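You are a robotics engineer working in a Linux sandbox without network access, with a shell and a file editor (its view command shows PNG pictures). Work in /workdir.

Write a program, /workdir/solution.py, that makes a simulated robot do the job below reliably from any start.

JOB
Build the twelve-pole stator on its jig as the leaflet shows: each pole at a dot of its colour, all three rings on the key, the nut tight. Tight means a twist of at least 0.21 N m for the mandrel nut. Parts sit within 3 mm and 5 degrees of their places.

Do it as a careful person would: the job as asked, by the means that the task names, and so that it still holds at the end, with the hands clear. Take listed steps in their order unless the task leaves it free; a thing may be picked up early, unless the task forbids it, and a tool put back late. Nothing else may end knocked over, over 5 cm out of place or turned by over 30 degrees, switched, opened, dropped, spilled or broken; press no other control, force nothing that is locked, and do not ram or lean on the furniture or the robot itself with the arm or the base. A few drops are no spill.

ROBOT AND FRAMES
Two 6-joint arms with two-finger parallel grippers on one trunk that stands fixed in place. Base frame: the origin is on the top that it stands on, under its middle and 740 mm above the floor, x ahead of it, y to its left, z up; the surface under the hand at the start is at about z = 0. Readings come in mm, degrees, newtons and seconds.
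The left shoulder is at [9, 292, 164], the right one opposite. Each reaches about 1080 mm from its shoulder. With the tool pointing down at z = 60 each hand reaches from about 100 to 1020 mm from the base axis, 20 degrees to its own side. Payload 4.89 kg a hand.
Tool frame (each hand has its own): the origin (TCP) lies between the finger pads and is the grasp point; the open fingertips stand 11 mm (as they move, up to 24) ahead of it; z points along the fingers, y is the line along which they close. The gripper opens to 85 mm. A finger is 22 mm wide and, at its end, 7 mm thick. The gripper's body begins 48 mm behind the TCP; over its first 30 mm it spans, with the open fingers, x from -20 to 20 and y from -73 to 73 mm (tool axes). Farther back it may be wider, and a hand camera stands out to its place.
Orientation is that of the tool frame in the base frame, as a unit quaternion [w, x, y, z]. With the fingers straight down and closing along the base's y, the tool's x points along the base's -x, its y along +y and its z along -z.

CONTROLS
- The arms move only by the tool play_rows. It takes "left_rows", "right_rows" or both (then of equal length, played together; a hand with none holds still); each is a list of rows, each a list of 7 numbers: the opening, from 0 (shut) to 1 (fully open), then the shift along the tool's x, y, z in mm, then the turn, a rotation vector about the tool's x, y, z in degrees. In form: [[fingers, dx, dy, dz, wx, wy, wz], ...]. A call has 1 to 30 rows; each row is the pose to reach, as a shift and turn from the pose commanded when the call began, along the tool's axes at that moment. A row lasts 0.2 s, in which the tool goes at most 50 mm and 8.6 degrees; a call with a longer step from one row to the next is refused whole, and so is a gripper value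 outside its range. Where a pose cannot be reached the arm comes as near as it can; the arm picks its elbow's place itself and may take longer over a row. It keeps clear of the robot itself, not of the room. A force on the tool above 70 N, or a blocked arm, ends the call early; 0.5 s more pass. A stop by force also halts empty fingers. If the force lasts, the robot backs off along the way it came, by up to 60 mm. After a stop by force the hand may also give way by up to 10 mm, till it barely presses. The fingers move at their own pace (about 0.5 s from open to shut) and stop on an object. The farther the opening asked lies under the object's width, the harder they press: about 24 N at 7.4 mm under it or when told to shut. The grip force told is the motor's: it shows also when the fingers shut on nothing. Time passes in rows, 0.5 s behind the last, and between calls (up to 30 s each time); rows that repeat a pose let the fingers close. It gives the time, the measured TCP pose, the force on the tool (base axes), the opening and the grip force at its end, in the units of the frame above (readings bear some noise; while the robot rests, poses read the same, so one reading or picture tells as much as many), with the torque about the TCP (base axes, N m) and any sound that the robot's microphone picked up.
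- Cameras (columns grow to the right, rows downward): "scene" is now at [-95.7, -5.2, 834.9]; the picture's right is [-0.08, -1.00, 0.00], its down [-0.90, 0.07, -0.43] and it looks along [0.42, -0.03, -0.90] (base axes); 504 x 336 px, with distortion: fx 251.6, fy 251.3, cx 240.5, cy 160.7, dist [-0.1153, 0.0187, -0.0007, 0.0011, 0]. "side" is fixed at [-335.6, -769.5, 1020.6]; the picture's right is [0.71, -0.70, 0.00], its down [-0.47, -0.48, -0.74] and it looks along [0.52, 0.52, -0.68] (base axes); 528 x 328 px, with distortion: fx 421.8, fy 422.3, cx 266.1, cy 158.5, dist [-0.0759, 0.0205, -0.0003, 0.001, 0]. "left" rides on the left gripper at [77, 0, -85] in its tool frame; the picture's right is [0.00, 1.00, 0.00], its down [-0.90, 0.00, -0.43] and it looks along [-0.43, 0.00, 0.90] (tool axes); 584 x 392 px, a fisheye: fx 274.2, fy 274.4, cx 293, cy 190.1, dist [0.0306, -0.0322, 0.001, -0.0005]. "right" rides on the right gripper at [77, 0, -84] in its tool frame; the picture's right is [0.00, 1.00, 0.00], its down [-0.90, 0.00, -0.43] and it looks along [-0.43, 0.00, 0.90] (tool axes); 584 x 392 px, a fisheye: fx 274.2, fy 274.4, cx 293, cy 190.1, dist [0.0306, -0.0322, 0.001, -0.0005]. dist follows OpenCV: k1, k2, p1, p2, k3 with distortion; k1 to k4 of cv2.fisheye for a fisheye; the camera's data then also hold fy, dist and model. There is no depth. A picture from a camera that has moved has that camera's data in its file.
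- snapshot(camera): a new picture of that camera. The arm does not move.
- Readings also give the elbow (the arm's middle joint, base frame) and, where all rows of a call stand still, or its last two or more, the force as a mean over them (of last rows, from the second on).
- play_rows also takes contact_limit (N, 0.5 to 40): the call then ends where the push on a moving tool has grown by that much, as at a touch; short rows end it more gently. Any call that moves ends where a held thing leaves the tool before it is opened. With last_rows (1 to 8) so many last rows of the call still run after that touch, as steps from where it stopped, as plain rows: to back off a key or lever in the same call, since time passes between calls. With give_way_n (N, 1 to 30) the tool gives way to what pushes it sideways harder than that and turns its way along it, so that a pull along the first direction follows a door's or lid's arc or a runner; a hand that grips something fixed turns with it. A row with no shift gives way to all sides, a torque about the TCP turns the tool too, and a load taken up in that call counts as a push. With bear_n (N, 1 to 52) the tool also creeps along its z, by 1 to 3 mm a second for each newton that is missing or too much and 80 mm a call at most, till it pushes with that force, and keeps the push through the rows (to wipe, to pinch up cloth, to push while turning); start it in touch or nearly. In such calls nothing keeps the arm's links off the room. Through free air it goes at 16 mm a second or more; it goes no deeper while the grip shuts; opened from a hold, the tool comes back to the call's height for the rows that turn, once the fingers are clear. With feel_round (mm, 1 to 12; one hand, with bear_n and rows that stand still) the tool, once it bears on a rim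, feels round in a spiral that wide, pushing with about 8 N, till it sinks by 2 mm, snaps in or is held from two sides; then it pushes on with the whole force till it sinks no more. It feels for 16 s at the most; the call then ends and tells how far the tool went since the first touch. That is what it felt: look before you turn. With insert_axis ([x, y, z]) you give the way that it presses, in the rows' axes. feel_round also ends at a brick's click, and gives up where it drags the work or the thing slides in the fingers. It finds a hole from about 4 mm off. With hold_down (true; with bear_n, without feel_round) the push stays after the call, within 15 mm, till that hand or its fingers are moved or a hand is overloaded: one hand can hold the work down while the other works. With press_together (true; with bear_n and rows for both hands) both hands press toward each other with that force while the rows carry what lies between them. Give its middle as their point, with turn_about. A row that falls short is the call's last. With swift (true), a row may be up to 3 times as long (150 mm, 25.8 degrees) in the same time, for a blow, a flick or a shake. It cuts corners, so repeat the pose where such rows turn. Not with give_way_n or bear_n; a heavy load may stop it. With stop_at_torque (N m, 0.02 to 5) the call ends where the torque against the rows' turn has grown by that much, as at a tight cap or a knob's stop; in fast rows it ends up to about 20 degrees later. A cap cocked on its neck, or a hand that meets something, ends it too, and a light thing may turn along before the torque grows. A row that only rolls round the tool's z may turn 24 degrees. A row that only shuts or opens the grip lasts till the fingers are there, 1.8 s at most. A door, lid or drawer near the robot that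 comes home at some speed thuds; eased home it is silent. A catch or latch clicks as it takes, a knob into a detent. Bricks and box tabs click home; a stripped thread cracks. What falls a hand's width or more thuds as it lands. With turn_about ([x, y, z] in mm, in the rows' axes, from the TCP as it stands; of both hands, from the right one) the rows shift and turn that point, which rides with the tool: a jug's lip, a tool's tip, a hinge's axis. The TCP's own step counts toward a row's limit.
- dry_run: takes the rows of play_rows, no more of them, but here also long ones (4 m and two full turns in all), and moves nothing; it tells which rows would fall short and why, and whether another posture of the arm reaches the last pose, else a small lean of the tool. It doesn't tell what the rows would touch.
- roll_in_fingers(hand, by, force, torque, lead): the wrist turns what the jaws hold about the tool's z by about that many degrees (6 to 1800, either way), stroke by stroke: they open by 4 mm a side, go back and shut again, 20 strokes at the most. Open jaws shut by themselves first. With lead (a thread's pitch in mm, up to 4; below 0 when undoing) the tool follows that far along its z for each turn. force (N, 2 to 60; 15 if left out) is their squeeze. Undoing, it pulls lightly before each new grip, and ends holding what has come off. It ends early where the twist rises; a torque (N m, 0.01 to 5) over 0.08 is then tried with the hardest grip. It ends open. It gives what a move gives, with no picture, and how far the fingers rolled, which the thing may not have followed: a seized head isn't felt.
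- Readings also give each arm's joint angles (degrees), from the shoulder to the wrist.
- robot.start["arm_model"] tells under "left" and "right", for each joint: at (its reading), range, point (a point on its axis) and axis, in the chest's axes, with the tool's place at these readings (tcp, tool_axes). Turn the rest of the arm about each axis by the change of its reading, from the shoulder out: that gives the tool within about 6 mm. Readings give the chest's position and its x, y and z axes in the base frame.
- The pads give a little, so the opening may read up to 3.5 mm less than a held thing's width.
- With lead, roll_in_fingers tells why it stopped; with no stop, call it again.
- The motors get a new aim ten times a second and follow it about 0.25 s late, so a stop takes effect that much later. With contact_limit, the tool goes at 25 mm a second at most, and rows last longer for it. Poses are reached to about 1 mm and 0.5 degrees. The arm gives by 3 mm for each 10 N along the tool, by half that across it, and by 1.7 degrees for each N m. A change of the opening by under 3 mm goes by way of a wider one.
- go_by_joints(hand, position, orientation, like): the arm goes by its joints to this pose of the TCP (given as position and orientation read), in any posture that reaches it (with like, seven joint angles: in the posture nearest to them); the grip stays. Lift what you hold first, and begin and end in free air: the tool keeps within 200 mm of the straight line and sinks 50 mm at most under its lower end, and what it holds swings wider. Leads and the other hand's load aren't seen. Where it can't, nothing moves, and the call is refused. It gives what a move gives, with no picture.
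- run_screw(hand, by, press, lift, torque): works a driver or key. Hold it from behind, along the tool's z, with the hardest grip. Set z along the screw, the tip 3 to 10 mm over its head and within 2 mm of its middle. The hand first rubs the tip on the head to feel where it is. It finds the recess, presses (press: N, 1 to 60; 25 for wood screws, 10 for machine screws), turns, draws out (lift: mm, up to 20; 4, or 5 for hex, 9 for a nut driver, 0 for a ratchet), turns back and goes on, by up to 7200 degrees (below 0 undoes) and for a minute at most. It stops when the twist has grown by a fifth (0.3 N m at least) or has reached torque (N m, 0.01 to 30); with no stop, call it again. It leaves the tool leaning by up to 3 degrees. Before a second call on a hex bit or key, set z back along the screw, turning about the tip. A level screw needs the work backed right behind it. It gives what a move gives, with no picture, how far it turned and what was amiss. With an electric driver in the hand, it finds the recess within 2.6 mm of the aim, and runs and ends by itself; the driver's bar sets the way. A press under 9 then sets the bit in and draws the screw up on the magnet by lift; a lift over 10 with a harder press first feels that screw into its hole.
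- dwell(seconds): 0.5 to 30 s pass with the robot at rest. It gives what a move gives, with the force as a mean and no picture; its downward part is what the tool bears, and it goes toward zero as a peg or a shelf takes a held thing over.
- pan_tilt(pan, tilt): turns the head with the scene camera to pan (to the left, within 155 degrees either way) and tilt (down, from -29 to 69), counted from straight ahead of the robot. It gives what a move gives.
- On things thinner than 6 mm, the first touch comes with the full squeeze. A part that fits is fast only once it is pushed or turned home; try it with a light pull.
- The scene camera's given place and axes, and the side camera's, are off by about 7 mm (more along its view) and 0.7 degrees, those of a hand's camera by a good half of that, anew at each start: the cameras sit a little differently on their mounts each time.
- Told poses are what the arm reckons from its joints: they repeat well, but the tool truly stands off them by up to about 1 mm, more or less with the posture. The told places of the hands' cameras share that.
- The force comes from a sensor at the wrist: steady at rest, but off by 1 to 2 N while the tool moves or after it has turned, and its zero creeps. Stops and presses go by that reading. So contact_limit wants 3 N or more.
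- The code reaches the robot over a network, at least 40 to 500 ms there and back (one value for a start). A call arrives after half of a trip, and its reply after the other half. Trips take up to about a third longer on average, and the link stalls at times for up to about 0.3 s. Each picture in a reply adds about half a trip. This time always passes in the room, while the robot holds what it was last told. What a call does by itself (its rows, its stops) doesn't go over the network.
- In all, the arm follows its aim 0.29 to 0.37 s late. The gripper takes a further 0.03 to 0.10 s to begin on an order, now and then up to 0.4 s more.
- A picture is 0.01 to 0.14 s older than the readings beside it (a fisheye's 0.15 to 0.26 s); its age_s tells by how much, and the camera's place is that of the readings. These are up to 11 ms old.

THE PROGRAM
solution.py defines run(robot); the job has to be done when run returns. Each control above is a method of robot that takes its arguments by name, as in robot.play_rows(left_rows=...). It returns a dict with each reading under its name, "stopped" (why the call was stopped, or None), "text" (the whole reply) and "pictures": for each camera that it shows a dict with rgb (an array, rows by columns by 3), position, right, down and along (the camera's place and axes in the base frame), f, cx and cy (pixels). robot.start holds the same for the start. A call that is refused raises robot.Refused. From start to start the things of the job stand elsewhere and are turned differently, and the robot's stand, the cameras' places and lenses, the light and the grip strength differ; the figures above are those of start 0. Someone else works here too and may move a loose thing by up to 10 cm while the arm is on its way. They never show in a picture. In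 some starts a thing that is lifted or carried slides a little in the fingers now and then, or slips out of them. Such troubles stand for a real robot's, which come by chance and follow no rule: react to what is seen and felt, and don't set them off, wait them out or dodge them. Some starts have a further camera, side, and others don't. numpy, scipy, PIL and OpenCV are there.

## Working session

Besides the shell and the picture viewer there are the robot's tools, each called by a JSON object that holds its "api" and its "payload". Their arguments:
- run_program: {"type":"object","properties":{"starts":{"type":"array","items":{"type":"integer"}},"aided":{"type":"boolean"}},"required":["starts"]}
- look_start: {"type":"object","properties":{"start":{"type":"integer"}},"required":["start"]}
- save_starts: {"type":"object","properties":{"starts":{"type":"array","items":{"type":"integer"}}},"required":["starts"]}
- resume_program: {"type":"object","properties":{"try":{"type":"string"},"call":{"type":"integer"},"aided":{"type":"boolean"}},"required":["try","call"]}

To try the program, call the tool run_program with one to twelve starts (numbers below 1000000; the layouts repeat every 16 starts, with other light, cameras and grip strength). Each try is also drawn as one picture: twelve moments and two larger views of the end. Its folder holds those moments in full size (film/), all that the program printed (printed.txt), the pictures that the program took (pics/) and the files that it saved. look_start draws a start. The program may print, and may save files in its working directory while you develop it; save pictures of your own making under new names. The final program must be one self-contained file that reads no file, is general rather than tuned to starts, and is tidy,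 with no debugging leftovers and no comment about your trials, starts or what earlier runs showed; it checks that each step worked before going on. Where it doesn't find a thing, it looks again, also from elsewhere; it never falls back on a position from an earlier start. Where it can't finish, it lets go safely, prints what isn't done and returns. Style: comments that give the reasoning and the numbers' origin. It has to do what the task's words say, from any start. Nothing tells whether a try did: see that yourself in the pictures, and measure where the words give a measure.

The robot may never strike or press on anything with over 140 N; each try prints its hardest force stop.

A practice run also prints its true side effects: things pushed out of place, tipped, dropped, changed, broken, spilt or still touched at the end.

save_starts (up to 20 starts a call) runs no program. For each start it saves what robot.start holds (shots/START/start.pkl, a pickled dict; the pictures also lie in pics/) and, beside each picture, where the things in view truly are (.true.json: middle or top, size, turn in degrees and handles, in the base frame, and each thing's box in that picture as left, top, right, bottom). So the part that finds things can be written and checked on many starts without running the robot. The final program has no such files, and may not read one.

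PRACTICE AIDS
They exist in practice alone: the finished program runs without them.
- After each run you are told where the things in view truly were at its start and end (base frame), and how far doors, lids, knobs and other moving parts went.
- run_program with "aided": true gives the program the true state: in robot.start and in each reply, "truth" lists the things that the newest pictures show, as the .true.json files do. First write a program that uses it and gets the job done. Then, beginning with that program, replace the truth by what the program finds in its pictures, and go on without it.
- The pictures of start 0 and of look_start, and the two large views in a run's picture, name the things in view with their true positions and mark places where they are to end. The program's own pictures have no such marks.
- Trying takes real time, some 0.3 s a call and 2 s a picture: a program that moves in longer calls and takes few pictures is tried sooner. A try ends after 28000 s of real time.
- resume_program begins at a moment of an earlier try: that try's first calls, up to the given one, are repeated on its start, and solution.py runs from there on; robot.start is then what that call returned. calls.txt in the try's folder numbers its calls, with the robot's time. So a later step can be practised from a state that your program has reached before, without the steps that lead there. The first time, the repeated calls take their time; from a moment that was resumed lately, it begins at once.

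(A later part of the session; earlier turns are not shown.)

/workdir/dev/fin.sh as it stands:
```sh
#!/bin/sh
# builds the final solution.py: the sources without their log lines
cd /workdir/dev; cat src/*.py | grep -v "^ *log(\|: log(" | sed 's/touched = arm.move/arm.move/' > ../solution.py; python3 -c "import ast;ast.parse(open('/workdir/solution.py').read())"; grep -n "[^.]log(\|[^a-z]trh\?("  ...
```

```bash
cd /workdir && sh dev/fin.sh; wc solution.py; sed -n 1,520p solution.py
```

```text
  2224  13958 113687 solution.py
"""Builds the twelve-pole stator on its jig.

The leaflet's order is: hub, four red, four yellow and four blue poles, locking
flange, star ring, terminal ring, nut.

The fits leave about a millimetre of play, less than the cameras and arms are off
by. So each hand camera is first calibrated on the jig's twelve dots, every part is
located by fitting its model to the pictures, and a held part is lined up in a
picture that shows both it and the dots. Each step is checked by touch and by sight.

Units are mm, degrees and N. A pose is a 4 x 4 matrix in the base frame.
"""
import functools
import itertools

import cv2
import numpy as np
from scipy import fft, ndimage
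from scipy.optimize import least_squares
from scipy.spatial.transform import Rotation


# ---------------------------------------------------------------- poses

def shift(x=0.0, y=0.0, z=0.0):
    pose = np.eye(4)
    pose[:3, 3] = x, y, z
    return pose


def turn(x=0.0, y=0.0, z=0.0):
    """The pose turned by the rotation vector (x, y, z)."""
    pose = np.eye(4)
    pose[:3, :3] = cv2.Rodrigues(np.radians([float(x), float(y), float(z)]))[0]
    return pose


def frame(x_axis, y_axis, z_axis, origin):
    pose = np.eye(4)
    pose[:3] = np.column_stack([x_axis, y_axis, z_axis, origin])
    return pose


def inverse(pose):
    return np.linalg.inv(pose)


def carry(pose, points):
    """Points given in the pose's frame, in the outer frame."""
    return np.asarray(points, float) @ pose[:3, :3].T + pose[:3, 3]


def rotation_vector(pose):
    return Rotation.from_matrix(pose[:3, :3]).as_rotvec(degrees=True)


def nudge(step):
    """The pose for six numbers: a shift and a rotation vector."""
    return shift(*step[:3]) @ turn(*step[3:])


def difference(a, b):
    """The six numbers that take pose a to pose b, in a's axes."""
    relative = inverse(a) @ b
    return np.concatenate([relative[:3, 3], rotation_vector(relative)])


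def apart(a, b):
    """Distance and angle between two poses."""
    step = difference(a, b)
    return length(step[:3]), length(step[3:])


def length(vector):
    return float(np.linalg.norm(vector))


def unit(vector):
    return np.asarray(vector, float) / length(vector)


def heading(pose):
    return np.degrees(np.arctan2(pose[1, 0], pose[0, 0]))


def tilt(pose):
    return np.degrees(np.arccos(np.clip(pose[2, 2], -1, 1)))


def wrap(angle):
    return (angle + 180.0) % 360.0 - 180.0


def polar(radius, angle):
    angle = np.radians(angle)
    return np.stack([radius * np.cos(angle), radius * np.sin(angle)], -1)


def at_height(points, z):
    return np.concatenate([points, np.full(points.shape[:-1] + (1,), float(z))], -1)


# ---------------------------------------------------------------- models of the parts
# All sizes were measured in calibrated close-up pictures. A part's origin is the
# middle of its underside. The x axis points to a ring's keyway and to a pole's shoe.

PLASTIC, ACCENT, STEEL = 1, 2, 3  # an accent is copper or a coloured terminal post


class Shape:
    """A part as a stack of slabs along one axis, which makes it easy to draw from
    back to front. Faces that look alike share a tone; the tones' colours are left
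    open, since they change with the light."""

    def __init__(self, axis, height):
        self.axis, self.height = axis, height
        self.middle = np.array([0.0, 0.0, height / 2])
        self.corners, self.faces, self.tones = [], [], 1

    def _outline(self, outline, level):
        points = np.roll(at_height(np.asarray(outline, float), level), self.axis + 1, axis=1)
        self.corners.extend(points)
        return np.arange(len(self.corners) - len(points), len(self.corners))

    def _walls(self, low, high, span, material, shades):
        for i, shade in zip(range(len(low)), itertools.cycle(shades)):
            j = (i + 1) % len(low)
            loop = np.array([low[i], low[j], high[j], high[i]])
            self.faces.append(([loop], span, False, self.tones + shade, material))
        self.tones += max(shades) + 1

    def slab(self, start, end, outline, material, end_outline=None, hole=None, shades=(0,)):
        """Outlines run anticlockwise. The walls take the given shades in turn."""
        span = (start, end)
        low = [self._outline(outline, start)]
        high = [self._outline(outline if end_outline is None else end_outline, end)]
        self._walls(low[0], high[0], span, material, shades)
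        if hole is not None:
            low.append(self._outline(hole[::-1], start))
            high.append(self._outline(hole[::-1], end))
            self._walls(low[1], high[1], span, material, (0,))
        self.faces.append(([loop[::-1] for loop in low], span, True, self.tones, material))
        self.faces.append((high, span, True, self.tones, material))
        self.tones += 1

    def finish(self):
        self.corners = np.array(self.corners)
        self.loops, *columns = zip(*self.faces)
        self.span, self.is_cap, tone, material = map(np.array, columns)
        self.tone, self.material = np.append(0, tone), np.append(0, material)  # 0: background
        rims = [self.corners[loops[0]] for loops in self.loops]
        self.centres = np.array([rim.mean(0) for rim in rims])
        self.normals = np.array([unit(np.cross(rim, np.roll(rim, -1, 0)).sum(0)) for rim in rims])
        self.radius = np.linalg.norm(self.corners - self.middle, axis=1).max()
        return self

    def draw(self, in_camera, focal, size):
        """A pinhole picture that holds each pixel's face number, counted from 1."""
        eye = inverse(in_camera)[:3, 3]
        seen = carry(in_camera, self.corners)
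        pixels = np.round((seen[:, :2] / seen[:, 2:] * focal + (size - 1) / 2) * 16).astype(np.int32)
        sight = eye - self.centres
        facing = (sight * self.normals).sum(1) > 0
        slab_gap = np.maximum(self.span[:, 0] - eye[self.axis], eye[self.axis] - self.span[:, 1])
        side_gap = np.linalg.norm(np.delete(sight, self.axis, 1), axis=1)
        picture = np.zeros((size, size), np.uint16)
        for face in np.lexsort((-side_gap, self.is_cap, -slab_gap)):
            if facing[face]:
                cv2.fillPoly(picture, [pixels[loop] for loop in self.loops[face]], int(face) + 1, shift=4)
        return picture


def circle(radius, corners=48):
    return polar(radius, np.arange(corners) * 360.0 / corners)


def oblong(half_width, low, high):
    return np.array([[-half_width, low], [half_width, low], [half_width, high], [-half_width, high]])


def mirrored(right_half):
    right_half = np.array(right_half, float)
    return np.vstack([right_half, right_half[::-1] * [-1, 1]])


def turned(outline, angle):
    return carry(turn(z=angle), at_height(np.asarray(outline, float), 0))[:, :2]


KEYED_BORE = np.vstack([polar(10.35, np.linspace(13, 347, 28)), [[12.3, -2.3], [12.3, 2.3]]])
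SLOT_ANGLES = 15.0 + 30.0 * np.arange(12)  # from the key, of the slots, the dots and the star ring's tabs


def pole_shape():
    def dovetail(half):
        return mirrored([[half - 1.5, 7.5], [half, 10.5], [half, 27.5]])

    def coil(half):
        return mirrored([[half - 3.5, 0.2], [half - 1.1, 1.3], [half, 3.7],
                         [half, 31.2], [half - 1.1, 33.6], [half - 3.5, 34.7]])

    shape = Shape(0, 41.4)
    shape.slab(-16.2, -10.3, dovetail(3.65), STEEL, dovetail(2.0), shades=(0, 0, 1))
    shape.slab(-10.3, -8.45, oblong(6.9, 0, 41.4), PLASTIC, shades=(0, 1))
    shape.slab(-8.45, 8.45, coil(6.85), ACCENT, coil(10.6))
    shape.slab(-8.45, 8.45, oblong(2.9, 34.7, 36.5), PLASTIC, shades=(0, 1))
    shape.slab(8.45, 10.3, oblong(11.3, 0, 41.4), PLASTIC, shades=(0, 1))
    shape.slab(10.3, 12.5, oblong(12.55, 7.5, 27.5), STEEL, shades=(0, 1))
    shape.slab(12.5, 13.85, oblong(12.55, 7.5, 27.5), STEEL, oblong(4.2, 7.5, 27.5), shades=(0, 1))
    return shape.finish()


def hub_shape():
    def slotted(mouth, floor):
        one = [polar(29.0, -15), [28.85, -mouth], [23.2, -floor], [23.2, floor], [28.85, mouth]]
        return np.vstack([turned(one, angle) for angle in SLOT_ANGLES])

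    shape = Shape(2, 20.0)
    shape.slab(0, 18, slotted(2.3, 3.75), STEEL, hole=KEYED_BORE, shades=(0, 1, 2, 3, 0))
    shape.slab(18, 20, slotted(2.3, 3.75), STEEL, slotted(2.95, 4.7), hole=KEYED_BORE, shades=(0, 1, 2, 3, 0))
    return shape.finish()


def flange_shape():
    shape = Shape(2, 17.0)
    shape.slab(0, 3.5, circle(28.4), STEEL, hole=KEYED_BORE)
    shape.slab(3.5, 16.7, circle(16.9), STEEL, hole=KEYED_BORE)
    return shape.finish()


def star_ring_shape():
    shape = Shape(2, 9.0)
    for angle in SLOT_ANGLES:
        shape.slab(0, 0.5, turned(oblong(2.1, 24.4, 29.2), angle), ACCENT)
        shape.tones = 1  # the tabs all look alike
    shape.tones = 3
    shape.slab(0.5, 8.4, circle(27.0), PLASTIC, hole=KEYED_BORE)
    shape.slab(8.4, 8.6, circle(24.05), ACCENT, hole=circle(21.05))
    return shape.finish()


def terminal_ring_shape():
    shape = Shape(2, 8.0)
    shape.slab(0, 8, circle(28.5), PLASTIC, hole=KEYED_BORE)
    for angle in (-34.3, 0, 34.3):
        shape.slab(8, 11.5, circle(4.3, 16) + polar(23.0, angle), ACCENT)
    return shape.finish()


def nut_shape():
    shape = Shape(2, 22.5)
    for start, end, radius in ((-0.1, 0, 4.3), (0, 2.2, 13.9), (2.2, 11.8, 8.0), (11.8, 22.5, 14.5), (22.5, 22.6, 4.3)):
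        shape.slab(start, end, circle(radius, 32), STEEL)  # the bore shows as a dark disc at each end
    return shape.finish()


POLE_COLOURS = ("red", "yellow", "blue")
POLE = pole_shape()
SHAPES = {"hub": hub_shape(), "flange": flange_shape(), "star ring": star_ring_shape(),
          "terminal ring": terminal_ring_shape(), "nut": nut_shape(), **dict.fromkeys(POLE_COLOURS, POLE)}

# The jig's origin lies on the bench under the mandrel; its x axis points to the key.
PLATE_RADIUS, PLATE_TOP, POLES_TOP, KEY_TOP, STUD_TOP = 75.0, 10.0, 52.0, 71.0, 82.0
DOTS = at_height(polar(64.0, SLOT_ANGLES), PLATE_TOP)
DOT_COLOURS = POLE_COLOURS * 4
POLE_SEATS = [turn(z=angle) @ shift(39.7, 0, 10.3) for angle in SLOT_ANGLES]
# The leaflet's steps: each part with its seats in the jig's frame. The parts stack up on the mandrel's collar.
STEPS = {"hub": [shift(z=18)], **{colour: POLE_SEATS[i::3] for i, colour in enumerate(POLE_COLOURS)},
         "flange": [shift(z=38)], "star ring": [shift(z=55)], "terminal ring": [shift(z=64.5)],
         "nut": [shift(z=72.8)]}

# ---------------------------------------------------------------- pictures

# A hand camera's nominal place on the tool: it looks 25.5 degrees inward.
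NOMINAL_MOUNT = shift(77.0, 0.0, -85.0) @ turn(y=-25.5) @ turn(z=90.0)


def fingertip(opening):
    """How far the fingertips stand ahead of the TCP. They swing on 57 mm links,
    from 11 mm when open to 24 mm when shut."""
    return 24.8 - 57.0 + np.sqrt(57.0 ** 2 - (opening / 2 - 5.0) ** 2)


def gripper_boxes(opening):
    """Boxes (low corner, high corner) in the tool frame that enclose the gripper:
    pad, bracket, knuckle and links of each finger, then the palm."""
    y, z = opening / 2, fingertip(opening)
    finger = np.array([[[-11, y, z - 38], [11, y + 7, z]],
                       [[-8, y + 7, z - 38], [8, y + 13.5, z - 6]],
                       [[-14, y, z - 58], [14, y + 37, z - 38]],
                       [[-20, min(y, 20), -75], [20, max(y + 37, 64), z - 50]]], float)
    other = np.sort(finger * [1, -1, 1], axis=1)
    return np.concatenate([finger, other, [[[-38, -42, -140], [38, 42, -60]]]])


def balanced(rgb):
    """Takes out the colour cast: most of what is pale in a picture is the grey bench."""
    pixels = rgb[::4, ::4].reshape(-1, 3)
    pale = pixels[(pixels.min(1) > 0.7 * pixels.max(1)) & (pixels.min(1) > 60) & (pixels.max(1) < 240)]
    if len(pale) < 100:
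        return rgb
    return rgb / np.median(pale / pale.mean(1, keepdims=True), 0)


HUES = {"red": (-25, 9), "copper": (9, 37), "yellow": (37, 68), "green": (95, 170), "blue": (205, 250)}


def colour_maps(rgb):
    """For each colour, how surely each pixel has it (0 to 1)."""
    hue, saturation, value = cv2.split(cv2.cvtColor(cv2.GaussianBlur(rgb, (0, 0), 0.7).clip(0), cv2.COLOR_RGB2HSV))
    vivid = np.clip((saturation * value / (value + 12) - 0.16) / 0.14, 0, 1)  # 12 hushes the grain in the dark
    return {name: vivid * np.clip(((high - low) / 2 - np.abs(wrap(hue - (low + high) / 2))) / 6 + 0.5, 0, 1)
            for name, (low, high) in HUES.items()}


def level_grid(low, high, pitch, z):
    """Points of a level rectangle; the first index runs along x."""
    axes = [np.arange(a, b + pitch / 2, pitch) for a, b in zip(low, high)]
    return at_height(np.stack(np.meshgrid(*axes, indexing="ij"), -1), z)


class View:
    """A picture with the pose of its camera, and the screens (obstacles) that may hide things in it."""

    def __init__(self, picture, camera, hand=None, tool=None, screens=()):
        self.rgb = balanced(np.asarray(picture["rgb"], np.float32))
        self.camera, self.hand, self.tool, self.screens = camera, hand, tool, screens
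        self.focal = np.array([picture["f"], picture.get("fy", picture["f"])])
        self.centre = np.array([picture["cx"], picture["cy"]])
        self.fisheye = picture.get("model") == "fisheye"
        self.dist = np.append(picture.get("dist", []), np.zeros(5))

    def project(self, points):
        """Pixels of points in the base frame; far outside the picture where unseen."""
        x, y, z = np.moveaxis(carry(inverse(self.camera), points), -1, 0)
        k = self.dist
        off_axis = np.arctan2(np.hypot(x, y), z)
        if self.fisheye:
            t = off_axis ** 2
            scale = off_axis * (1 + t * (k[0] + t * (k[1] + t * (k[2] + t * k[3])))) / (np.hypot(x, y) + 1e-9)
            u, v = x * scale, y * scale
        else:
            x, y = x / np.maximum(z, 1.0), y / np.maximum(z, 1.0)
            t = x * x + y * y
            scale = 1 + t * (k[0] + t * (k[1] + t * k[4]))
            u = x * scale + 2 * k[2] * x * y + k[3] * (t + 2 * x * x)
            v = y * scale + 2 * k[3] * x * y + k[2] * (t + 2 * y * y)
        pixels = np.stack([u, v], -1) * self.focal + self.centre
        # The fisheye's image circle ends at 60 degrees.
        return np.where(off_axis[..., None] < np.radians(58), pixels, -1000.0)

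    def sample(self, points):
        """Colours at a grid of points, and which of them lie in the picture."""
        pixels = self.project(points).astype(np.float32)
        inside = ((pixels > 1) & (pixels < np.array(self.rgb.shape[1::-1]) - 2)).all(-1)
        return cv2.remap(self.rgb, pixels, None, cv2.INTER_CUBIC, borderMode=cv2.BORDER_REPLICATE), inside

    def screen_depth(self, points):
        """Where the line of sight to each point meets a screen, as a share of
        the way to the point; infinite where it doesn't."""
        eye = self.camera[:3, 3]
        sights = (points - eye).reshape(-1, 3).astype(np.float32)

        def entry(sights, to_box, half):
            steps = 1 / (to_box[:3, :3].astype(np.float32) @ sights.T + 1e-9)
            cuts = [(side - carry(to_box, eye)).astype(np.float32)[:, None] * steps for side in (-half, half)]
            enter, leave = np.minimum(*cuts).max(0), np.maximum(*cuts).min(0)
            return np.where((enter < leave) & (enter > 0), enter, np.inf)

        depth = np.full(len(sights), np.inf, np.float32)
        for to_box, half, rounding in self.screens:
            if entry(sights[::len(sights) // 300 + 1], to_box, half + rounding + 6).min() < np.inf:  # most are far off
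                depth = np.minimum(depth, entry(sights, to_box, half + 0.8 * rounding))
        return depth.reshape(points.shape[:-1])

    def shows(self, points):
        return self.sample(points)[1] & (self.screen_depth(points) > 1)


class Patch:
    """The surroundings of one point in a view, as a small pinhole picture."""

    def __init__(self, view, point, size, pitch):
        """size is in pixels, pitch in mm per pixel at the point."""
        eye = view.camera[:3, 3]
        along = unit(point - eye)
        right = unit(np.cross(view.camera[:3, 1], along))
        # The odd roll keeps upright edges off the pixel grid, so that rounding averages out.
        self.camera = frame(right, np.cross(along, right), along, eye) @ turn(z=17)
        self.size, self.distance = size, length(point - eye)
        self.focal = self.distance / pitch
        steps = (np.arange(size) - (size - 1) / 2) / self.focal
        self.rays = at_height(np.stack(np.meshgrid(steps, steps), -1), 1)
        points = carry(self.camera, self.rays)
        self.rgb, self.inside = view.sample(points)
        self.screen = view.screen_depth(points)


# ---------------------------------------------------------------- fitting a model to pictures

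CELL = 10  # pixels a side within which a face has one colour
FINE = 4   # the model is drawn this much finer than the picture


def cells(picture):
    """Cuts a picture into cells: (cell, pixel, channel)."""
    n = len(picture) // CELL
    return picture.reshape(n, CELL, n, CELL, -1).swapaxes(1, 2).reshape(n * n, CELL * CELL, -1)


def grow(mask, pixels):
    return cv2.dilate(mask.astype(np.uint8), np.ones((2 * pixels + 1,) * 2, np.uint8)) > 0


def compare(shape, pose, patch, blur):
    """How well the shape's edges explain a patch, and the way to a better pose.

    In each cell the colours of the faces are fitted by least squares, so that only
    the edges' places count and not light, shadow or gloss. Cells that stay badly
    explained (clutter, the coil's texture) weigh little.
    Returns each cell's gain (the log ratio of its unexplained variance without and
    with the edges) and the normal equations for a step of the pose about its middle.
    """
    in_camera = inverse(patch.camera) @ pose
    n = patch.size
    faces = shape.draw(in_camera, patch.focal * FINE, n * FINE)
    pixel = np.arange(n * n).reshape(n, n).repeat(FINE, 0).repeat(FINE, 1)
    cover = np.bincount((pixel * shape.tones + shape.tone[faces]).ravel(), minlength=n * n * shape.tones)
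    cover = cv2.GaussianBlur(cover.reshape(n, n, -1).astype(np.float32) / FINE ** 2, (0, 0), blur)

    face = faces[FINE // 2::FINE, FINE // 2::FINE].astype(int) - 1
    normals = shape.normals @ in_camera[:3, :3].T
    offsets = (normals * carry(in_camera, shape.centres)).sum(1)
    middle = carry(in_camera, shape.middle)
    depth = offsets[face] / np.minimum((normals[face] * patch.rays).sum(-1), -1e-3)
    far = middle[2] + shape.radius
    depth = np.where(face < 0, far, np.clip(depth, middle[2] - shape.radius, far)).astype(np.float32)
    screened = np.isfinite(patch.screen)
    screen_outline = grow(screened, 2) & grow(~screened, 2) & (face < 0)
    usable = patch.inside & ~screen_outline & ~grow((face >= 0) & (patch.screen < depth - 3), 2)
    depth = cv2.erode(depth, np.ones((5, 5), np.uint8))  # an edge moves with the nearer face

    slope_y, slope_x = np.gradient(cover, axis=(0, 1))
    edge = cells((np.abs(slope_x) + np.abs(slope_y)).sum(-1) * usable).sum((1, 2))
    active = (edge > 0.8 * CELL) & (cells(usable).mean((1, 2)) > 0.4)
    if not active.any():
        return np.zeros(0), np.zeros((6, 6)), np.zeros(6)
    mask = cells(usable)[active].astype(np.float32)
    count = mask.sum(1, keepdims=True)

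    def centred(picture):
        values = cells(picture.astype(np.float32))[active]
        return (values - (values * mask).sum(1, keepdims=True) / count) * mask

    def explain(basis, values):
        across = basis.swapaxes(1, 2)
        weights = np.linalg.solve(across @ basis + 0.1 * np.eye(basis.shape[2], dtype=np.float32), across @ values)
        return weights, values - basis @ weights

    def variance(rest):
        return 2.0 + (rest ** 2).sum((1, 2)) / (3 * count.ravel())  # 2.0: the least grain

    seen, ramps = centred(patch.rgb), centred(patch.rays[..., :2] * patch.focal / CELL)
    basis = np.concatenate([cells(cover)[active] * mask, ramps], 2)
    colours, rest = explain(basis, seen)
    gain = np.log(variance(explain(ramps, seen)[1]) / variance(rest))

    rays, depth = cells(patch.rays)[active], cells(depth)[active]
    axes = in_camera[:3, :3].T
    arm = (rays * depth - middle)[..., None, :]
    motion = np.concatenate([np.broadcast_to(axes, arm.shape[:2] + (3, 3)), np.radians(np.cross(axes, arm))], 2)
    flow = (motion[..., :2] - rays[..., None, :2] * motion[..., 2:]) * (patch.focal / depth)[..., None]
    slopes = np.stack([cells(s)[active] * mask @ colours[:, :-2] for s in (slope_x, slope_y)], -1)
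    change = -(slopes @ flow.swapaxes(2, 3).astype(np.float32))
    change = explain(basis, change.reshape(len(basis), -1, 18))[1].reshape(len(basis), -1, 6)
    # Neighbouring pixels and the three colours share their errors: 30 count as one.
    weighted = (change / (30 * variance(rest))[:, None, None]).reshape(-1, 6)
    return gain, weighted.T @ change.reshape(-1, 6), weighted.T @ rest.ravel()


def patch_round(shape, pose, view, coarseness=1.0):
    middle = carry(pose, shape.middle)
    pitch = coarseness * length(middle - view.camera[:3, 3]) / view.focal[0]
    size = CELL * int(np.ceil((2.1 * shape.radius / pitch + 8) / CELL))
    patch = Patch(view, middle, size, pitch)
    patch.rgb = cv2.GaussianBlur(patch.rgb, (0, 0), 0.6)
    return patch


FREE = np.array([20.0, 20.0, 20.0, 20.0, 20.0, 20.0])


def fit(shape, pose, views, leeway=FREE, expected=None, stages=(2.0, 1.0), axes=np.eye(4)):
    """Refines a pose on several views, from coarse pixels to fine ones.

    leeway holds how far the pose may differ from the expected one (standard
    deviations along and about the axes, which are given in the part's frame).
    Returns the pose and its score: the mean gain of the cells with edges.
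    """
    to_middle = shift(*shape.middle)
    expected = pose if expected is None else expected
    both = np.kron(np.eye(2), axes[:3, :3])
    stiffness = both @ np.diag(np.asarray(leeway, float) ** -2) @ both.T
    for coarseness in stages:
        patches = [patch_round(shape, pose, view, coarseness) for view in views]
        for _ in range(10):
            gains, hessians, slopes = zip(*(compare(shape, pose, patch, 0.7 + 0.3 / coarseness) for patch in patches))
            pull = stiffness @ difference(pose @ to_middle, expected @ to_middle)
            step = np.linalg.solve(sum(hessians) + stiffness, sum(slopes) + pull)
            pose = pose @ to_middle @ nudge(step) @ inverse(to_middle)
            if length(step[:3]) < 0.03 * coarseness and length(step[3:]) < 0.1 * coarseness:
                break
    gains = np.concatenate(gains)
    return pose, float(gains.sum() / (len(gains) + 3))


# ---------------------------------------------------------------- finding the jig and the leaflet

def find_jig(view):
    """The jig's rough pose from its pattern of dots (which repeats every 90 degrees)."""
```

```bash
cd /workdir && sed -n 520,965p solution.py
```

```text
    """The jig's rough pose from its pattern of dots (which repeats every 90 degrees)."""
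    pitch = 2.0
    grid = level_grid((0, -400), (600, 400), pitch, PLATE_TOP)
    rgb, inside = view.sample(grid)
    maps = colour_maps(rgb)
    spots = {name: np.minimum(cv2.GaussianBlur(maps[name] * inside, (0, 0), 2) * 4, 1) for name in POLE_COLOURS}
    best, jig = 7.0, None  # more than seven of the twelve dots have to show
    for angle in range(0, 90, 3):
        offsets = np.round(turned(DOTS[:, :2], angle) / pitch).astype(int)
        votes = sum(np.roll(spots[name], -offset, (0, 1)) for name, offset in zip(DOT_COLOURS, offsets))
        votes = cv2.GaussianBlur(votes, (0, 0), 1)
        if votes.max() > best:
            best, jig = votes.max(), shift(*grid.reshape(-1, 3)[votes.argmax(), :2]) @ turn(z=angle)
    return jig


def find_dots(view, jig):
    """Numbers and pixels of the dots that show whole near where the jig's pose puts them."""
    window = level_grid((-12, -12), (12, 12), 0.5, 0)
    offsets = window[..., :2].reshape(-1, 2)
    numbers, pixels = [], []
    for number, dot in enumerate(carry(jig, DOTS)):
        for _ in range(4):
            rgb, inside = view.sample(dot + window)
            rgb = cv2.GaussianBlur(rgb, (0, 0), 1)
            saturation = np.ptp(rgb, axis=-1) / (rgb.max(-1) + 8)
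            plate, paint = np.percentile(saturation, [40, 95])
            weights = np.clip((saturation - plate) / (paint - plate + 1e-6) * 3 - 1, 0, 1).ravel() + 1e-9
            dot[:2] += weights @ offsets / weights.sum()
        radii = 2 * np.sqrt(np.linalg.eigvalsh(np.cov(offsets.T, aweights=weights)))
        coloured = colour_maps(rgb)[DOT_COLOURS[number]].ravel() @ weights > 0.3 * weights.sum()
        if inside.all() and coloured and 4.5 < radii[0] and radii[1] < min(6.2, 1.1 * radii[0]):  # a dot's is 5 mm
            numbers.append(number)
            pixels.append(view.project(dot))
    return numbers, np.reshape(pixels, (-1, 2))


def calibrate(views, jig):
    """The camera's true mount and the jig's pose, from views of the dots from all sides.

    Also returns the misfit in pixels, which is infinite if too few dots were seen.
    """
    mount = NOMINAL_MOUNT
    for _ in range(2):
        found = [find_dots(view, jig) for view in views]
        if sum(len(numbers) >= 6 for numbers, _ in found) < 4:
            return mount, jig, np.inf

        def poses(x, start=jig):
            return NOMINAL_MOUNT @ nudge(x[:6]), shift(*x[6:9]) @ start @ turn(z=x[9])

        def misfit(x):
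            mount, jig = poses(x)
            errors = [x[:3] / 30, x[3:6] / 3, [jig[2, 3]]]  # the mount is near its nominal place, the bench at z = 0
            for view, (numbers, pixels) in zip(views, found):
                view.camera = view.tool @ mount
                errors.append((view.project(carry(jig, DOTS[numbers])) - pixels).ravel())
            return np.concatenate(errors)

        best = least_squares(misfit, np.zeros(10), loss="soft_l1", f_scale=0.5).x
        mount, jig = poses(best)
    return mount, jig, float(np.median(np.abs(misfit(best))))


def jig_seen_in(view, jig):
    """The jig's pose by the dots in one view. That takes out the arm's error in this posture."""
    numbers, pixels = find_dots(view, jig)
    if len(numbers) < 3:
        return jig

    def misfit(offset):
        return np.append(view.project(carry(shift(*offset) @ jig, DOTS[numbers])) - pixels, offset / 2)

    offset = least_squares(misfit, np.zeros(2), loss="soft_l1", f_scale=0.5).x
    return shift(*offset) @ jig if length(offset) < 2.5 else jig


def face_the_key(views, jig):
    """Of the four headings that the dots allow, the one with the key; None if it doesn't show.
    From the side the key stands out by 2 mm from the mandrel, dark against the plate."""
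    strip = np.array([[[x, 0, z] for x in (11.3, 15.0)] for z in range(24, 64, 2)])

    def darkness(pose):
        eyes = [np.abs(carry(inverse(pose), view.camera[:3, 3])) for view in views]
        shades = [view.sample(carry(pose, strip))[0].mean((0, 2))
                  for view, (x, y, _) in zip(views, eyes) if y > max(50, 2 * x)]
        return max((1 - key / plate for key, plate in shades), default=0.0)

    best = max((jig @ turn(z=angle) for angle in (0, 90, 180, 270)), key=darkness)
    return best if darkness(best) > 0.38 else None  # the key gives over 0.6, the mandrel's blur under 0.3


LEAFLET_WIDTH, LEAFLET_HEIGHT, LEAFLET_LEAN = 420.0, 297.0, 31.0  # an A3 sheet that leans back


def find_leaflet(view):
    """The pose of the middle of the leaflet's foot: where its outline has bright paper just inside."""
    half, margin = LEAFLET_WIDTH / 2, 8.0
    pairs = [[[0, y, z + inward], [0, y, z - inward]] for y in np.linspace(-190, 190, 8)
             for z, inward in ((0, margin), (LEAFLET_HEIGHT, -margin))]
    pairs += [[[0, y + inward, z], [0, y - inward, z]] for z in np.linspace(20, 270, 6)
              for y, inward in ((-half, margin), (half, -margin))]
    feet = level_grid((380, -350), (700, 350), 6.0, 5.0).reshape(-1, 1, 3)
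    best, foot = -np.inf, None
    for angle in range(-24, 25, 2):
        outline = carry(turn(z=angle) @ turn(y=LEAFLET_LEAN), pairs).reshape(1, -1, 3)
        shade = np.log(view.sample(feet + outline)[0].min(-1).clip(1))
        votes = (shade[:, ::2] - shade[:, 1::2]).clip(-0.2, 0.2).sum(1)
        if votes.max() > best:
            best, foot = votes.max(), shift(*feet[votes > votes.max() - 0.05, 0].mean(0)) @ turn(z=angle)
    return foot


# ---------------------------------------------------------------- finding the parts

PAINT = {"terminal ring": "green", **{colour: colour for colour in POLE_COLOURS}}


def edge_field(picture, faint):
    """Each pixel's edge direction as cosine and sine of twice its angle, so that it
    doesn't matter which side is darker. Faint edges and soft shadows count little."""
    sharp = cv2.GaussianBlur(picture, (0, 0), 0.7) - 0.8 * cv2.GaussianBlur(picture, (0, 0), 2.5)
    dx, dy = (cv2.Sobel(sharp, cv2.CV_32F, *order, scale=1 / 8) for order in ((1, 0), (0, 1)))
    xx, yy, xy = (np.einsum("ijk,ijk->ij", *pair) for pair in ((dx, dx), (dy, dy), (dx, dy)))
    nearby = cv2.GaussianBlur(xx + yy, (0, 0), 2)
    return np.dstack([xx - yy, 2 * xy]) / (xx + yy + 0.5 * nearby + faint ** 2)[..., None]


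class Traits:
    """What a view shows round a point, and what a model would show there: edges, paint and accents."""

    def __init__(self, view, point, span, pitch):
        self.pitch = max(pitch, length(point - view.camera[:3, 3]) / view.focal[0])
        size = int(span / self.pitch) * 2 + 3
        self.patch = Patch(view, point, 2 * size, self.pitch / 2)
        rgb = cv2.resize(self.patch.rgb, (size, size), interpolation=cv2.INTER_AREA)
        hidden = grow(~self.patch.inside | (self.patch.screen < self.patch.distance), 3)
        self.usable = (~hidden[::2, ::2]).astype(np.float32)
        self.colours = colour_maps(rgb)
        self.edges = edge_field(np.log(rgb.clip(0) + 15), 0.015)

    def spectrum(self, picture):
        return fft.rfft2(np.atleast_3d(picture).transpose(2, 0, 1), (fft.next_fast_len(len(self.usable), True),) * 2)

    def seen(self, name):
        paint = self.colours[PAINT[name]] if name in PAINT else 0 * self.usable
        accent = sum(self.colours[colour] for colour in (POLE_COLOURS if name == "terminal ring" else ["copper"]))
        return np.dstack([self.edges, paint, accent]) * self.usable[..., None]

    def expected(self, name, attitude):
        """The model with its middle in the middle of the patch."""
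        shape = SHAPES[name]
        size = int(shape.radius / self.pitch) * 2 + 3
        in_camera = inverse(self.patch.camera) @ attitude
        in_camera[:3, 3] = [0, 0, self.patch.distance] - in_camera[:3, :3] @ shape.middle
        cap, plastic = np.append(False, shape.is_cap), shape.material == PLASTIC
        # Any shades will do that differ between caps, walls, materials and background.
        shades = np.column_stack([cap * (1 + 0.4 * np.sin(2.4 * shape.tone)), 0.4 * (shape.tone > 0) + plastic,
                                  plastic * (name in PAINT), shape.material == ACCENT]).astype(np.float32)
        picture = cv2.resize(shades[shape.draw(in_camera, self.patch.focal, 2 * size)], (size, size),
                             interpolation=cv2.INTER_AREA)
        return np.dstack([edge_field(cv2.GaussianBlur(picture, (0, 0), 0.6), 0.03), picture[..., 2:]])

    def offsets(self, points):
        """Of points from the patch's middle, in pixels."""
        local = carry(inverse(self.patch.camera), points)
        return (local[..., :2] / local[..., 2:] * self.patch.focal / 2).astype(np.float32)

    def match(self, spectrum, expected, offsets):
        """How much of the expected traits shows with the model's middle at each offset,
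        and how much of them is in sight there. spectrum is that of the traits seen."""
        margin = len(expected) // 2
        in_sight = cv2.blur(self.usable, (margin, margin))[margin:-margin, margin:-margin] * (expected ** 2).sum()
        shown = fft.irfft2((spectrum * self.spectrum(expected).conj()).sum(0), (spectrum.shape[1],) * 2)
        return cv2.remap(np.dstack([shown[:len(in_sight), :len(in_sight)], in_sight]),
                         offsets + len(in_sight) // 2, None, cv2.INTER_LINEAR)


def best_views(views, point, count):
    """The views that see the surroundings of a point from nearest and most from above."""
    around = point + level_grid((-20, -20), (20, 20), 20, 0)

    def worth(view):
        sight = view.camera[:3, 3] - point
        return view.shows(around).mean() ** 2 * sight[2] / length(sight) ** 2

    worths = np.array([worth(view) for view in views])
    return [views[i] for i in np.argsort(-worths)[:count] if worths[i] > 0.45 * worths.max()]


def resting_height(shape, attitude):
    """Of the part's middle over what it lies on."""
    return -((shape.corners - shape.middle) @ attitude[2, :3]).min()


def layers(centre, reach, pitch, heights):
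    return np.vstack([level_grid(centre[:2] - reach, centre[:2] + reach, pitch, z) for z in heights])


def search(name, traits, middles, attitudes):
    """Tries the model in each attitude at each of the middles. Returns each attitude's best pose, best first."""
    prepared = [(trait, trait.spectrum(trait.seen(name)), trait.offsets(middles)) for trait in traits]
    found = []
    for attitude in attitudes:
        shown, in_sight = np.moveaxis(sum(trait.match(spectrum, trait.expected(name, attitude), offsets)
                                          for trait, spectrum, offsets in prepared), -1, 0)
        evidence = shown / np.sqrt(np.maximum(in_sight, 0.5 * in_sight.max() + 1))
        best = np.unravel_index(evidence.argmax(), evidence.shape)
        found.append((evidence[best], shift(*middles[best]) @ attitude @ shift(*-SHAPES[name].middle)))
    return [pose for _, pose in sorted(found, key=lambda entry: -entry[0])]


def attitude_of(pose):
    return shift(*-pose[:3, 3]) @ pose


def standing(name):
    """The upright attitudes that look different, the keyway aside."""
    angles = {"hub": range(0, 30, 5), "star ring": range(0, 30, 5), "flange": [0], "nut": [0]}
    return [turn(z=angle) for angle in angles.get(name, range(0, 360, 10))]


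def lying_anyhow(name):
    """Attitudes that leave no gap wider than 30 degrees for a pole, and 20 for a round part."""
    step = 30 if name in POLE_COLOURS else 20
    rolls = range(0, 360, 30) if name in POLE_COLOURS else range(0, 360, 60) if name == "terminal ring" else [0]
    return [turn(z=angle) @ turn(y=lean) @ turn(z=roll) for lean in range(0, 181, step) for roll in rolls
            for angle in np.arange(0, 360, 360 / max(1, round(360 / step * np.sin(np.radians(lean)))))]


def likeness(name, pose, views):
    """The shares of the model's edges and of its telling colour that the views show in their places."""
    shape, shown, in_sight = SHAPES[name], np.zeros(4), np.zeros(4)
    for view in views:
        traits = Traits(view, carry(pose, shape.middle), shape.radius, 0.7)
        expected = traits.expected(name, pose)
        shown += (expected * traits.seen(name)).sum((0, 1))
        in_sight += (expected ** 2 * traits.usable[..., None]).sum((0, 1))
    # An accent that is out of sight counts as shown.
    edges, paint, accent = (np.add.reduceat(shown, [0, 2, 3]) + [0, 0, 5]) / (np.add.reduceat(in_sight, [0, 2, 3]) + 5)
    if name == "terminal ring" and tilt(pose) < 90:  # only its posts tell which side is up
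        return edges, min(paint, 2 * accent)
    if shape is POLE and tilt(pose) > 45:  # on its side, it shows little but its coil
        return edges, max(paint, 0.33 * accent)
    return edges, paint if name in PAINT else accent if name == "star ring" else 1.0


class Part:
    """A part as fitted to some views, from a first guess at its pose."""

    def __init__(self, name, guess, views, leeway=(20, 20, 3, 5, 5, 20), **options):
        self.name, self.shape = name, SHAPES[name]
        if name in ("flange", "nut"):  # their outlines don't tell their turn
            leeway = (*leeway[:5], 0.01)
        if name == "hub" and tilt(guess) > 90:  # its two faces look alike
            guess = guess @ shift(z=self.shape.height) @ turn(x=180)
        self.pose, self.score = fit(self.shape, guess, views, leeway, **options)
        self.edges, self.colour = likeness(name, self.pose, views)
        lies = tilt(self.pose) > 45
        self.washed_out = lies and self.shape is POLE and 0.2 < self.colour <= 0.35
        # True fits score above 0.9, and show half of their edges and of their colour.
        self.convincing = self.score > 0.6 and self.edges > 0.35 and (self.colour > 0.35 or self.washed_out)
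        self.merit = self.score * self.edges * min(self.colour, 0.8)
        if lies:  # in doubt, it stands; but the nut's two ends differ little
            self.merit *= 0.94 if name == "nut" else 0.85
        self.certain = self.shape is POLE or self.merit > 0.6  # false fits of the round parts reach 0.5

    @property
    def middle(self):
        return carry(self.pose, self.shape.middle)

    def shows_in(self, view):
        """False if the view has the part's place in sight, but not the part."""
        if view.shows(carry(self.pose, self.shape.corners)[None]).mean() < 0.5:
            return True
        edges, colour = likeness(self.name, self.pose, [view])
        return edges > 0.45 or min(edges, colour) > 0.27

    def refitted(self, views):
        """A closer fit. A part that is nearly upright stands flat."""
        if tilt(self.pose) > (7 if self.name == "nut" else 2.5):  # the small, round nut's tilt is hard to see
            return Part(self.name, self.pose, views, FREE, stages=(1.0,))
        flat = shift(*self.middle) @ turn(z=heading(self.pose)) @ shift(*-self.shape.middle)
        return Part(self.name, flat, views, (20, 20, 3, 0.05, 0.05, 20), stages=(1.0,))

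    def blocks(self):
        """The part as obstacles."""
        if self.shape is POLE:
            return [block((-10.3, -11.3, 0), (10.3, 11.3, 41.4), self.pose), block((-16, -12, 7), (14, 12, 28), self.pose)]
        height = 18 if self.name == "terminal ring" else self.shape.height  # with its posts
        return drum(self.shape.corners[:, 0].max(), 0, height, self.pose)


def fit_anyhow(name, middles, views, count=4):
    """The likeliest fits of a part in any attitude, with its middle near one of the given ones."""
    shape, centre = SHAPES[name], middles.mean((0, 1))
    span = np.linalg.norm(middles - centre, axis=-1).max() + shape.radius + 8
    traits = [Traits(view, centre, span, 1.3) for view in views]
    parts, guesses = [], search(name, traits, middles, lying_anyhow(name))[:count]
    if shape is not POLE:  # most likely it lies flat, on one side or the other
        guesses += [search(name, traits, middles, [turn(x=angle) @ attitude for attitude in standing(name)])[0]
                    for angle in (0, 180)]
    for guess in guesses:
        middle = carry(guess, shape.middle)
        traits = [Traits(view, middle, shape.radius + 16, 1.0) for view in views]
        for step in (12, 5):
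            nearby = [attitude_of(guess) @ turn(*angles) for angles in itertools.product((0, -step, step), repeat=3)]
            guess = search(name, traits, layers(middle, 6, 1.0, middle[2] + np.arange(-6, 7, 3)), nearby)[0]
        parts.append(Part(name, guess, views, FREE))
    if shape is POLE:  # it looks much the same end for end, about the middle of its steel or of its bobbin
        best = max(parts, key=lambda part: part.merit).pose
        parts += [Part(name, best @ shift(z=2 * z) @ turn(x=180), views, FREE) for z in (17.5, 20.7)]
    return parts


def locate(name, point, reach, views, may_have_fallen=False):
    """The best fit of a part within some reach of a point."""
    shape = SHAPES[name]
    traits = [Traits(view, np.append(point[:2], shape.height / 2), 1.3 * reach + shape.radius + 8, 1.0) for view in views]
    heights = shape.height / 2 + np.array([0, 4])  # a tray is 4 mm thick
    guesses = search(name, traits, layers(point, reach, 1.0, heights), standing(name))
    others = [guess for guess in guesses if apart(guess, guesses[0])[1] > 40]
    parts = [Part(name, guess, views) for guess in guesses[:1] + others[:1]]
    if may_have_fallen:
        parts += fit_anyhow(name, layers(point, reach + 8, 1.5, max(point[2], 18) + np.arange(-12, 9, 4)), views)
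    return max(parts, key=lambda part: part.merit)


def find_keyway(part, views):
    """Turns a ring's pose so that its x axis points to the keyway: the stretch just outside
    the bore that doesn't look like the face beside it. Returns whether that is beyond doubt."""
    width, signs = 23, np.zeros(360)  # in degrees
    rings = np.stack([at_height(circle(radius, 360), part.shape.height - 0.3) for radius in (11.2, 11.7, 13.8, 14.3)])
    for view in views:
        centred, _ = fit(part.shape, part.pose, [view], (2, 2, 0.01, 0.01, 0.01, 0.01), stages=(1.0,))
        points = carry(centred, rings)
        shade = ndimage.gaussian_filter1d(np.log(view.sample(points)[0].clip(0) + 15), 2, axis=1, mode="wrap")
        odd = ndimage.uniform_filter1d(np.linalg.norm(shade[:2].mean(0) - shade[2:].mean(0), axis=1), width, mode="wrap")
        sides = np.array([np.roll(odd, width), np.roll(odd, -width)])
        clear = ndimage.minimum_filter1d(view.shows(points).all(0), 3 * width, mode="wrap")
        signs += clear * (odd - (sides.max(0) + sides.mean(0)) / 2)
    angle = int(signs.argmax())
    # Teeth, tabs and posts tell the turn more finely, if only up to their own spacing.
    spacing = {"flange": 1, "terminal ring": 360}.get(part.name, 30)
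    part.pose = part.pose @ turn(z=spacing * round(angle / spacing))
    return part.name == "terminal ring" or signs[angle] > 2.2 * max(np.roll(signs, -angle)[25:-25].max(), 0.08)


def spot(views, low, high):
    """Points in a rectangle of the bench where a part may be: (paint or None, point), the likeliest first."""
    tile, pitch, spots = 96.0, 1.6, []
    disc = (np.hypot(*np.mgrid[-8:9, -8:9]) < 8).astype(np.float32)  # about a pole's width
    for centre in level_grid(np.add(low, tile / 2), high, tile, 15).reshape(-1, 3):
        traits = [Traits(view, centre, 118, pitch) for view in best_views(views, centre, 3)]
        points = layers(centre, tile / 2 + 12, pitch, [2])
        # The flange's model answers to all three rings. The bars are half of what true parts reach.
        for name, bar in {"red": 0.12, "yellow": 0.12, "blue": 0.12, "flange": 0.3, "nut": 0.38, "hub": 0.17}.items():
            if name in POLE_COLOURS:
                trials = [[((trait.colours[name] + trait.colours["copper"] / 4) * trait.usable, disc) for trait in traits]]
            else:
                trials = [[(trait.seen(name), trait.expected(name, attitude)) for trait in traits]
                          for attitude in standing(name)[::2]]
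            share, middles = np.zeros(points.shape[:2]), points + SHAPES[name].middle
            for trial in trials if traits else ():
                sums = sum(cv2.dilate(trait.match(trait.spectrum(seen), expected, trait.offsets(middles)), None)
                           for trait, (seen, expected) in zip(traits, trial))
                share = np.maximum(share, sums[..., 0] / np.maximum(sums[..., 1], 0.4 * sums[..., 1].max() + 1))
            share = cv2.GaussianBlur(share, (0, 0), 0.8)
            peaks = ((share > bar) & (share == ndimage.maximum_filter(share, 25)))[1:-1, 1:-1]
            spots += [(value / bar, PAINT.get(name), point)
                      for value, point in zip(share[1:-1, 1:-1][peaks], points[1:-1, 1:-1][peaks])]
    return [entry[1:] for entry in sorted(spots, key=lambda entry: -entry[0])]


def identify(paint, point, views):
    """The part at a spotted point, or None."""
    near = best_views(views, point, 5)
    for hand in dict.fromkeys(view.hand for view in near):  # one arm's views at a time: the two differ by up to 2 mm
        own = [view for view in near if view.hand == hand][:3]
        if paint:
            fits = [locate(paint, point, 14, own)]
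            fits += [] if fits[0].convincing else [locate(paint, point, 14, own[:2], may_have_fallen=True)]
        else:
            fits = [locate(name, point, 10, own) for name in SHAPES if name not in POLE_COLOURS]
        fits = [part for part in fits if part.convincing]
        if fits:
            # The steel parts' models fit the coloured rings nearly as well as their own do.
            return max(fits, key=lambda part: ("ring" in part.name, part.merit))
    return None


def find_parts(views, low, high, is_free):
    """The parts that the views show in a rectangle of the bench, where is_free(point) allows one."""
    parts, tried = [], []
    for paint, point in spot(views, low, high):
        known = [length((part.middle - point)[:2]) < part.shape.radius for part in parts]
        known += [other == paint and length(place - point) < 8 for other, place in tried]
        if is_free(point) and not any(known):
            tried.append((paint, point))
            part = identify(paint, point, views)
            if part and all(length(part.middle - other.middle) > 15 for other in parts):
                parts.append(part)
    return parts


# Weights of red, green and blue that answer to a paint, but neither to grey nor to copper.
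TINTS = {"red": (1, -2, 1), "yellow": (-1, 2, -1), "blue": (-1, 0, 1)}


def twisted(angle):
    """A pole's turn about its dovetail."""
    return shift(-13) @ turn(z=angle) @ shift(13)


def twist_of(name, seat, views):
    """A seated pole's twist, from above: the angle at which the painted edges of its
    bridge and its outer flange run best along the rows and columns of a grid."""
    grid = level_grid((-7, -10), (13.5, 10), 0.4, 39.5)

    def sharpness(angle, view):
        rgb = view.sample(carry(seat @ twisted(angle), grid))[0]
        paint = ndimage.gaussian_filter((np.sqrt(rgb.clip(0)) @ TINTS[name]).clip(0), 0.8)
        bridge, flange = paint[:34, 10:-10].mean(0), paint[32:].mean(1)
        return (np.diff(bridge) ** 2).sum() + (np.diff(flange) ** 2).sum()

    return float(max(np.arange(-10, 10.1, 0.5), key=lambda angle: sum(sharpness(angle, view) for view in views)))


def shows_in_seat(part, view):
    """Whether a view from above shows a part in its seat. A pole's empty seat shows the grey plate."""
    if part.shape is POLE:
        colours = colour_maps(view.sample(carry(part.pose, level_grid((-7, -6), (7, 6), 0.5, 36)))[0])
        return (colours[part.name] + colours["copper"]).mean() > 0.4
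    found = Part(part.name, part.pose, [view], (3, 3, 0.3, 0.2, 0.2, 10))
    return found.convincing and all(np.less(apart(found.pose, part.pose), (3, 5)))


# ---------------------------------------------------------------- keeping clear

class Setback(Exception):
    """A step did not go as planned."""


class Unreachable(Setback):
    """A move was not begun, since the arm can't make it."""
```

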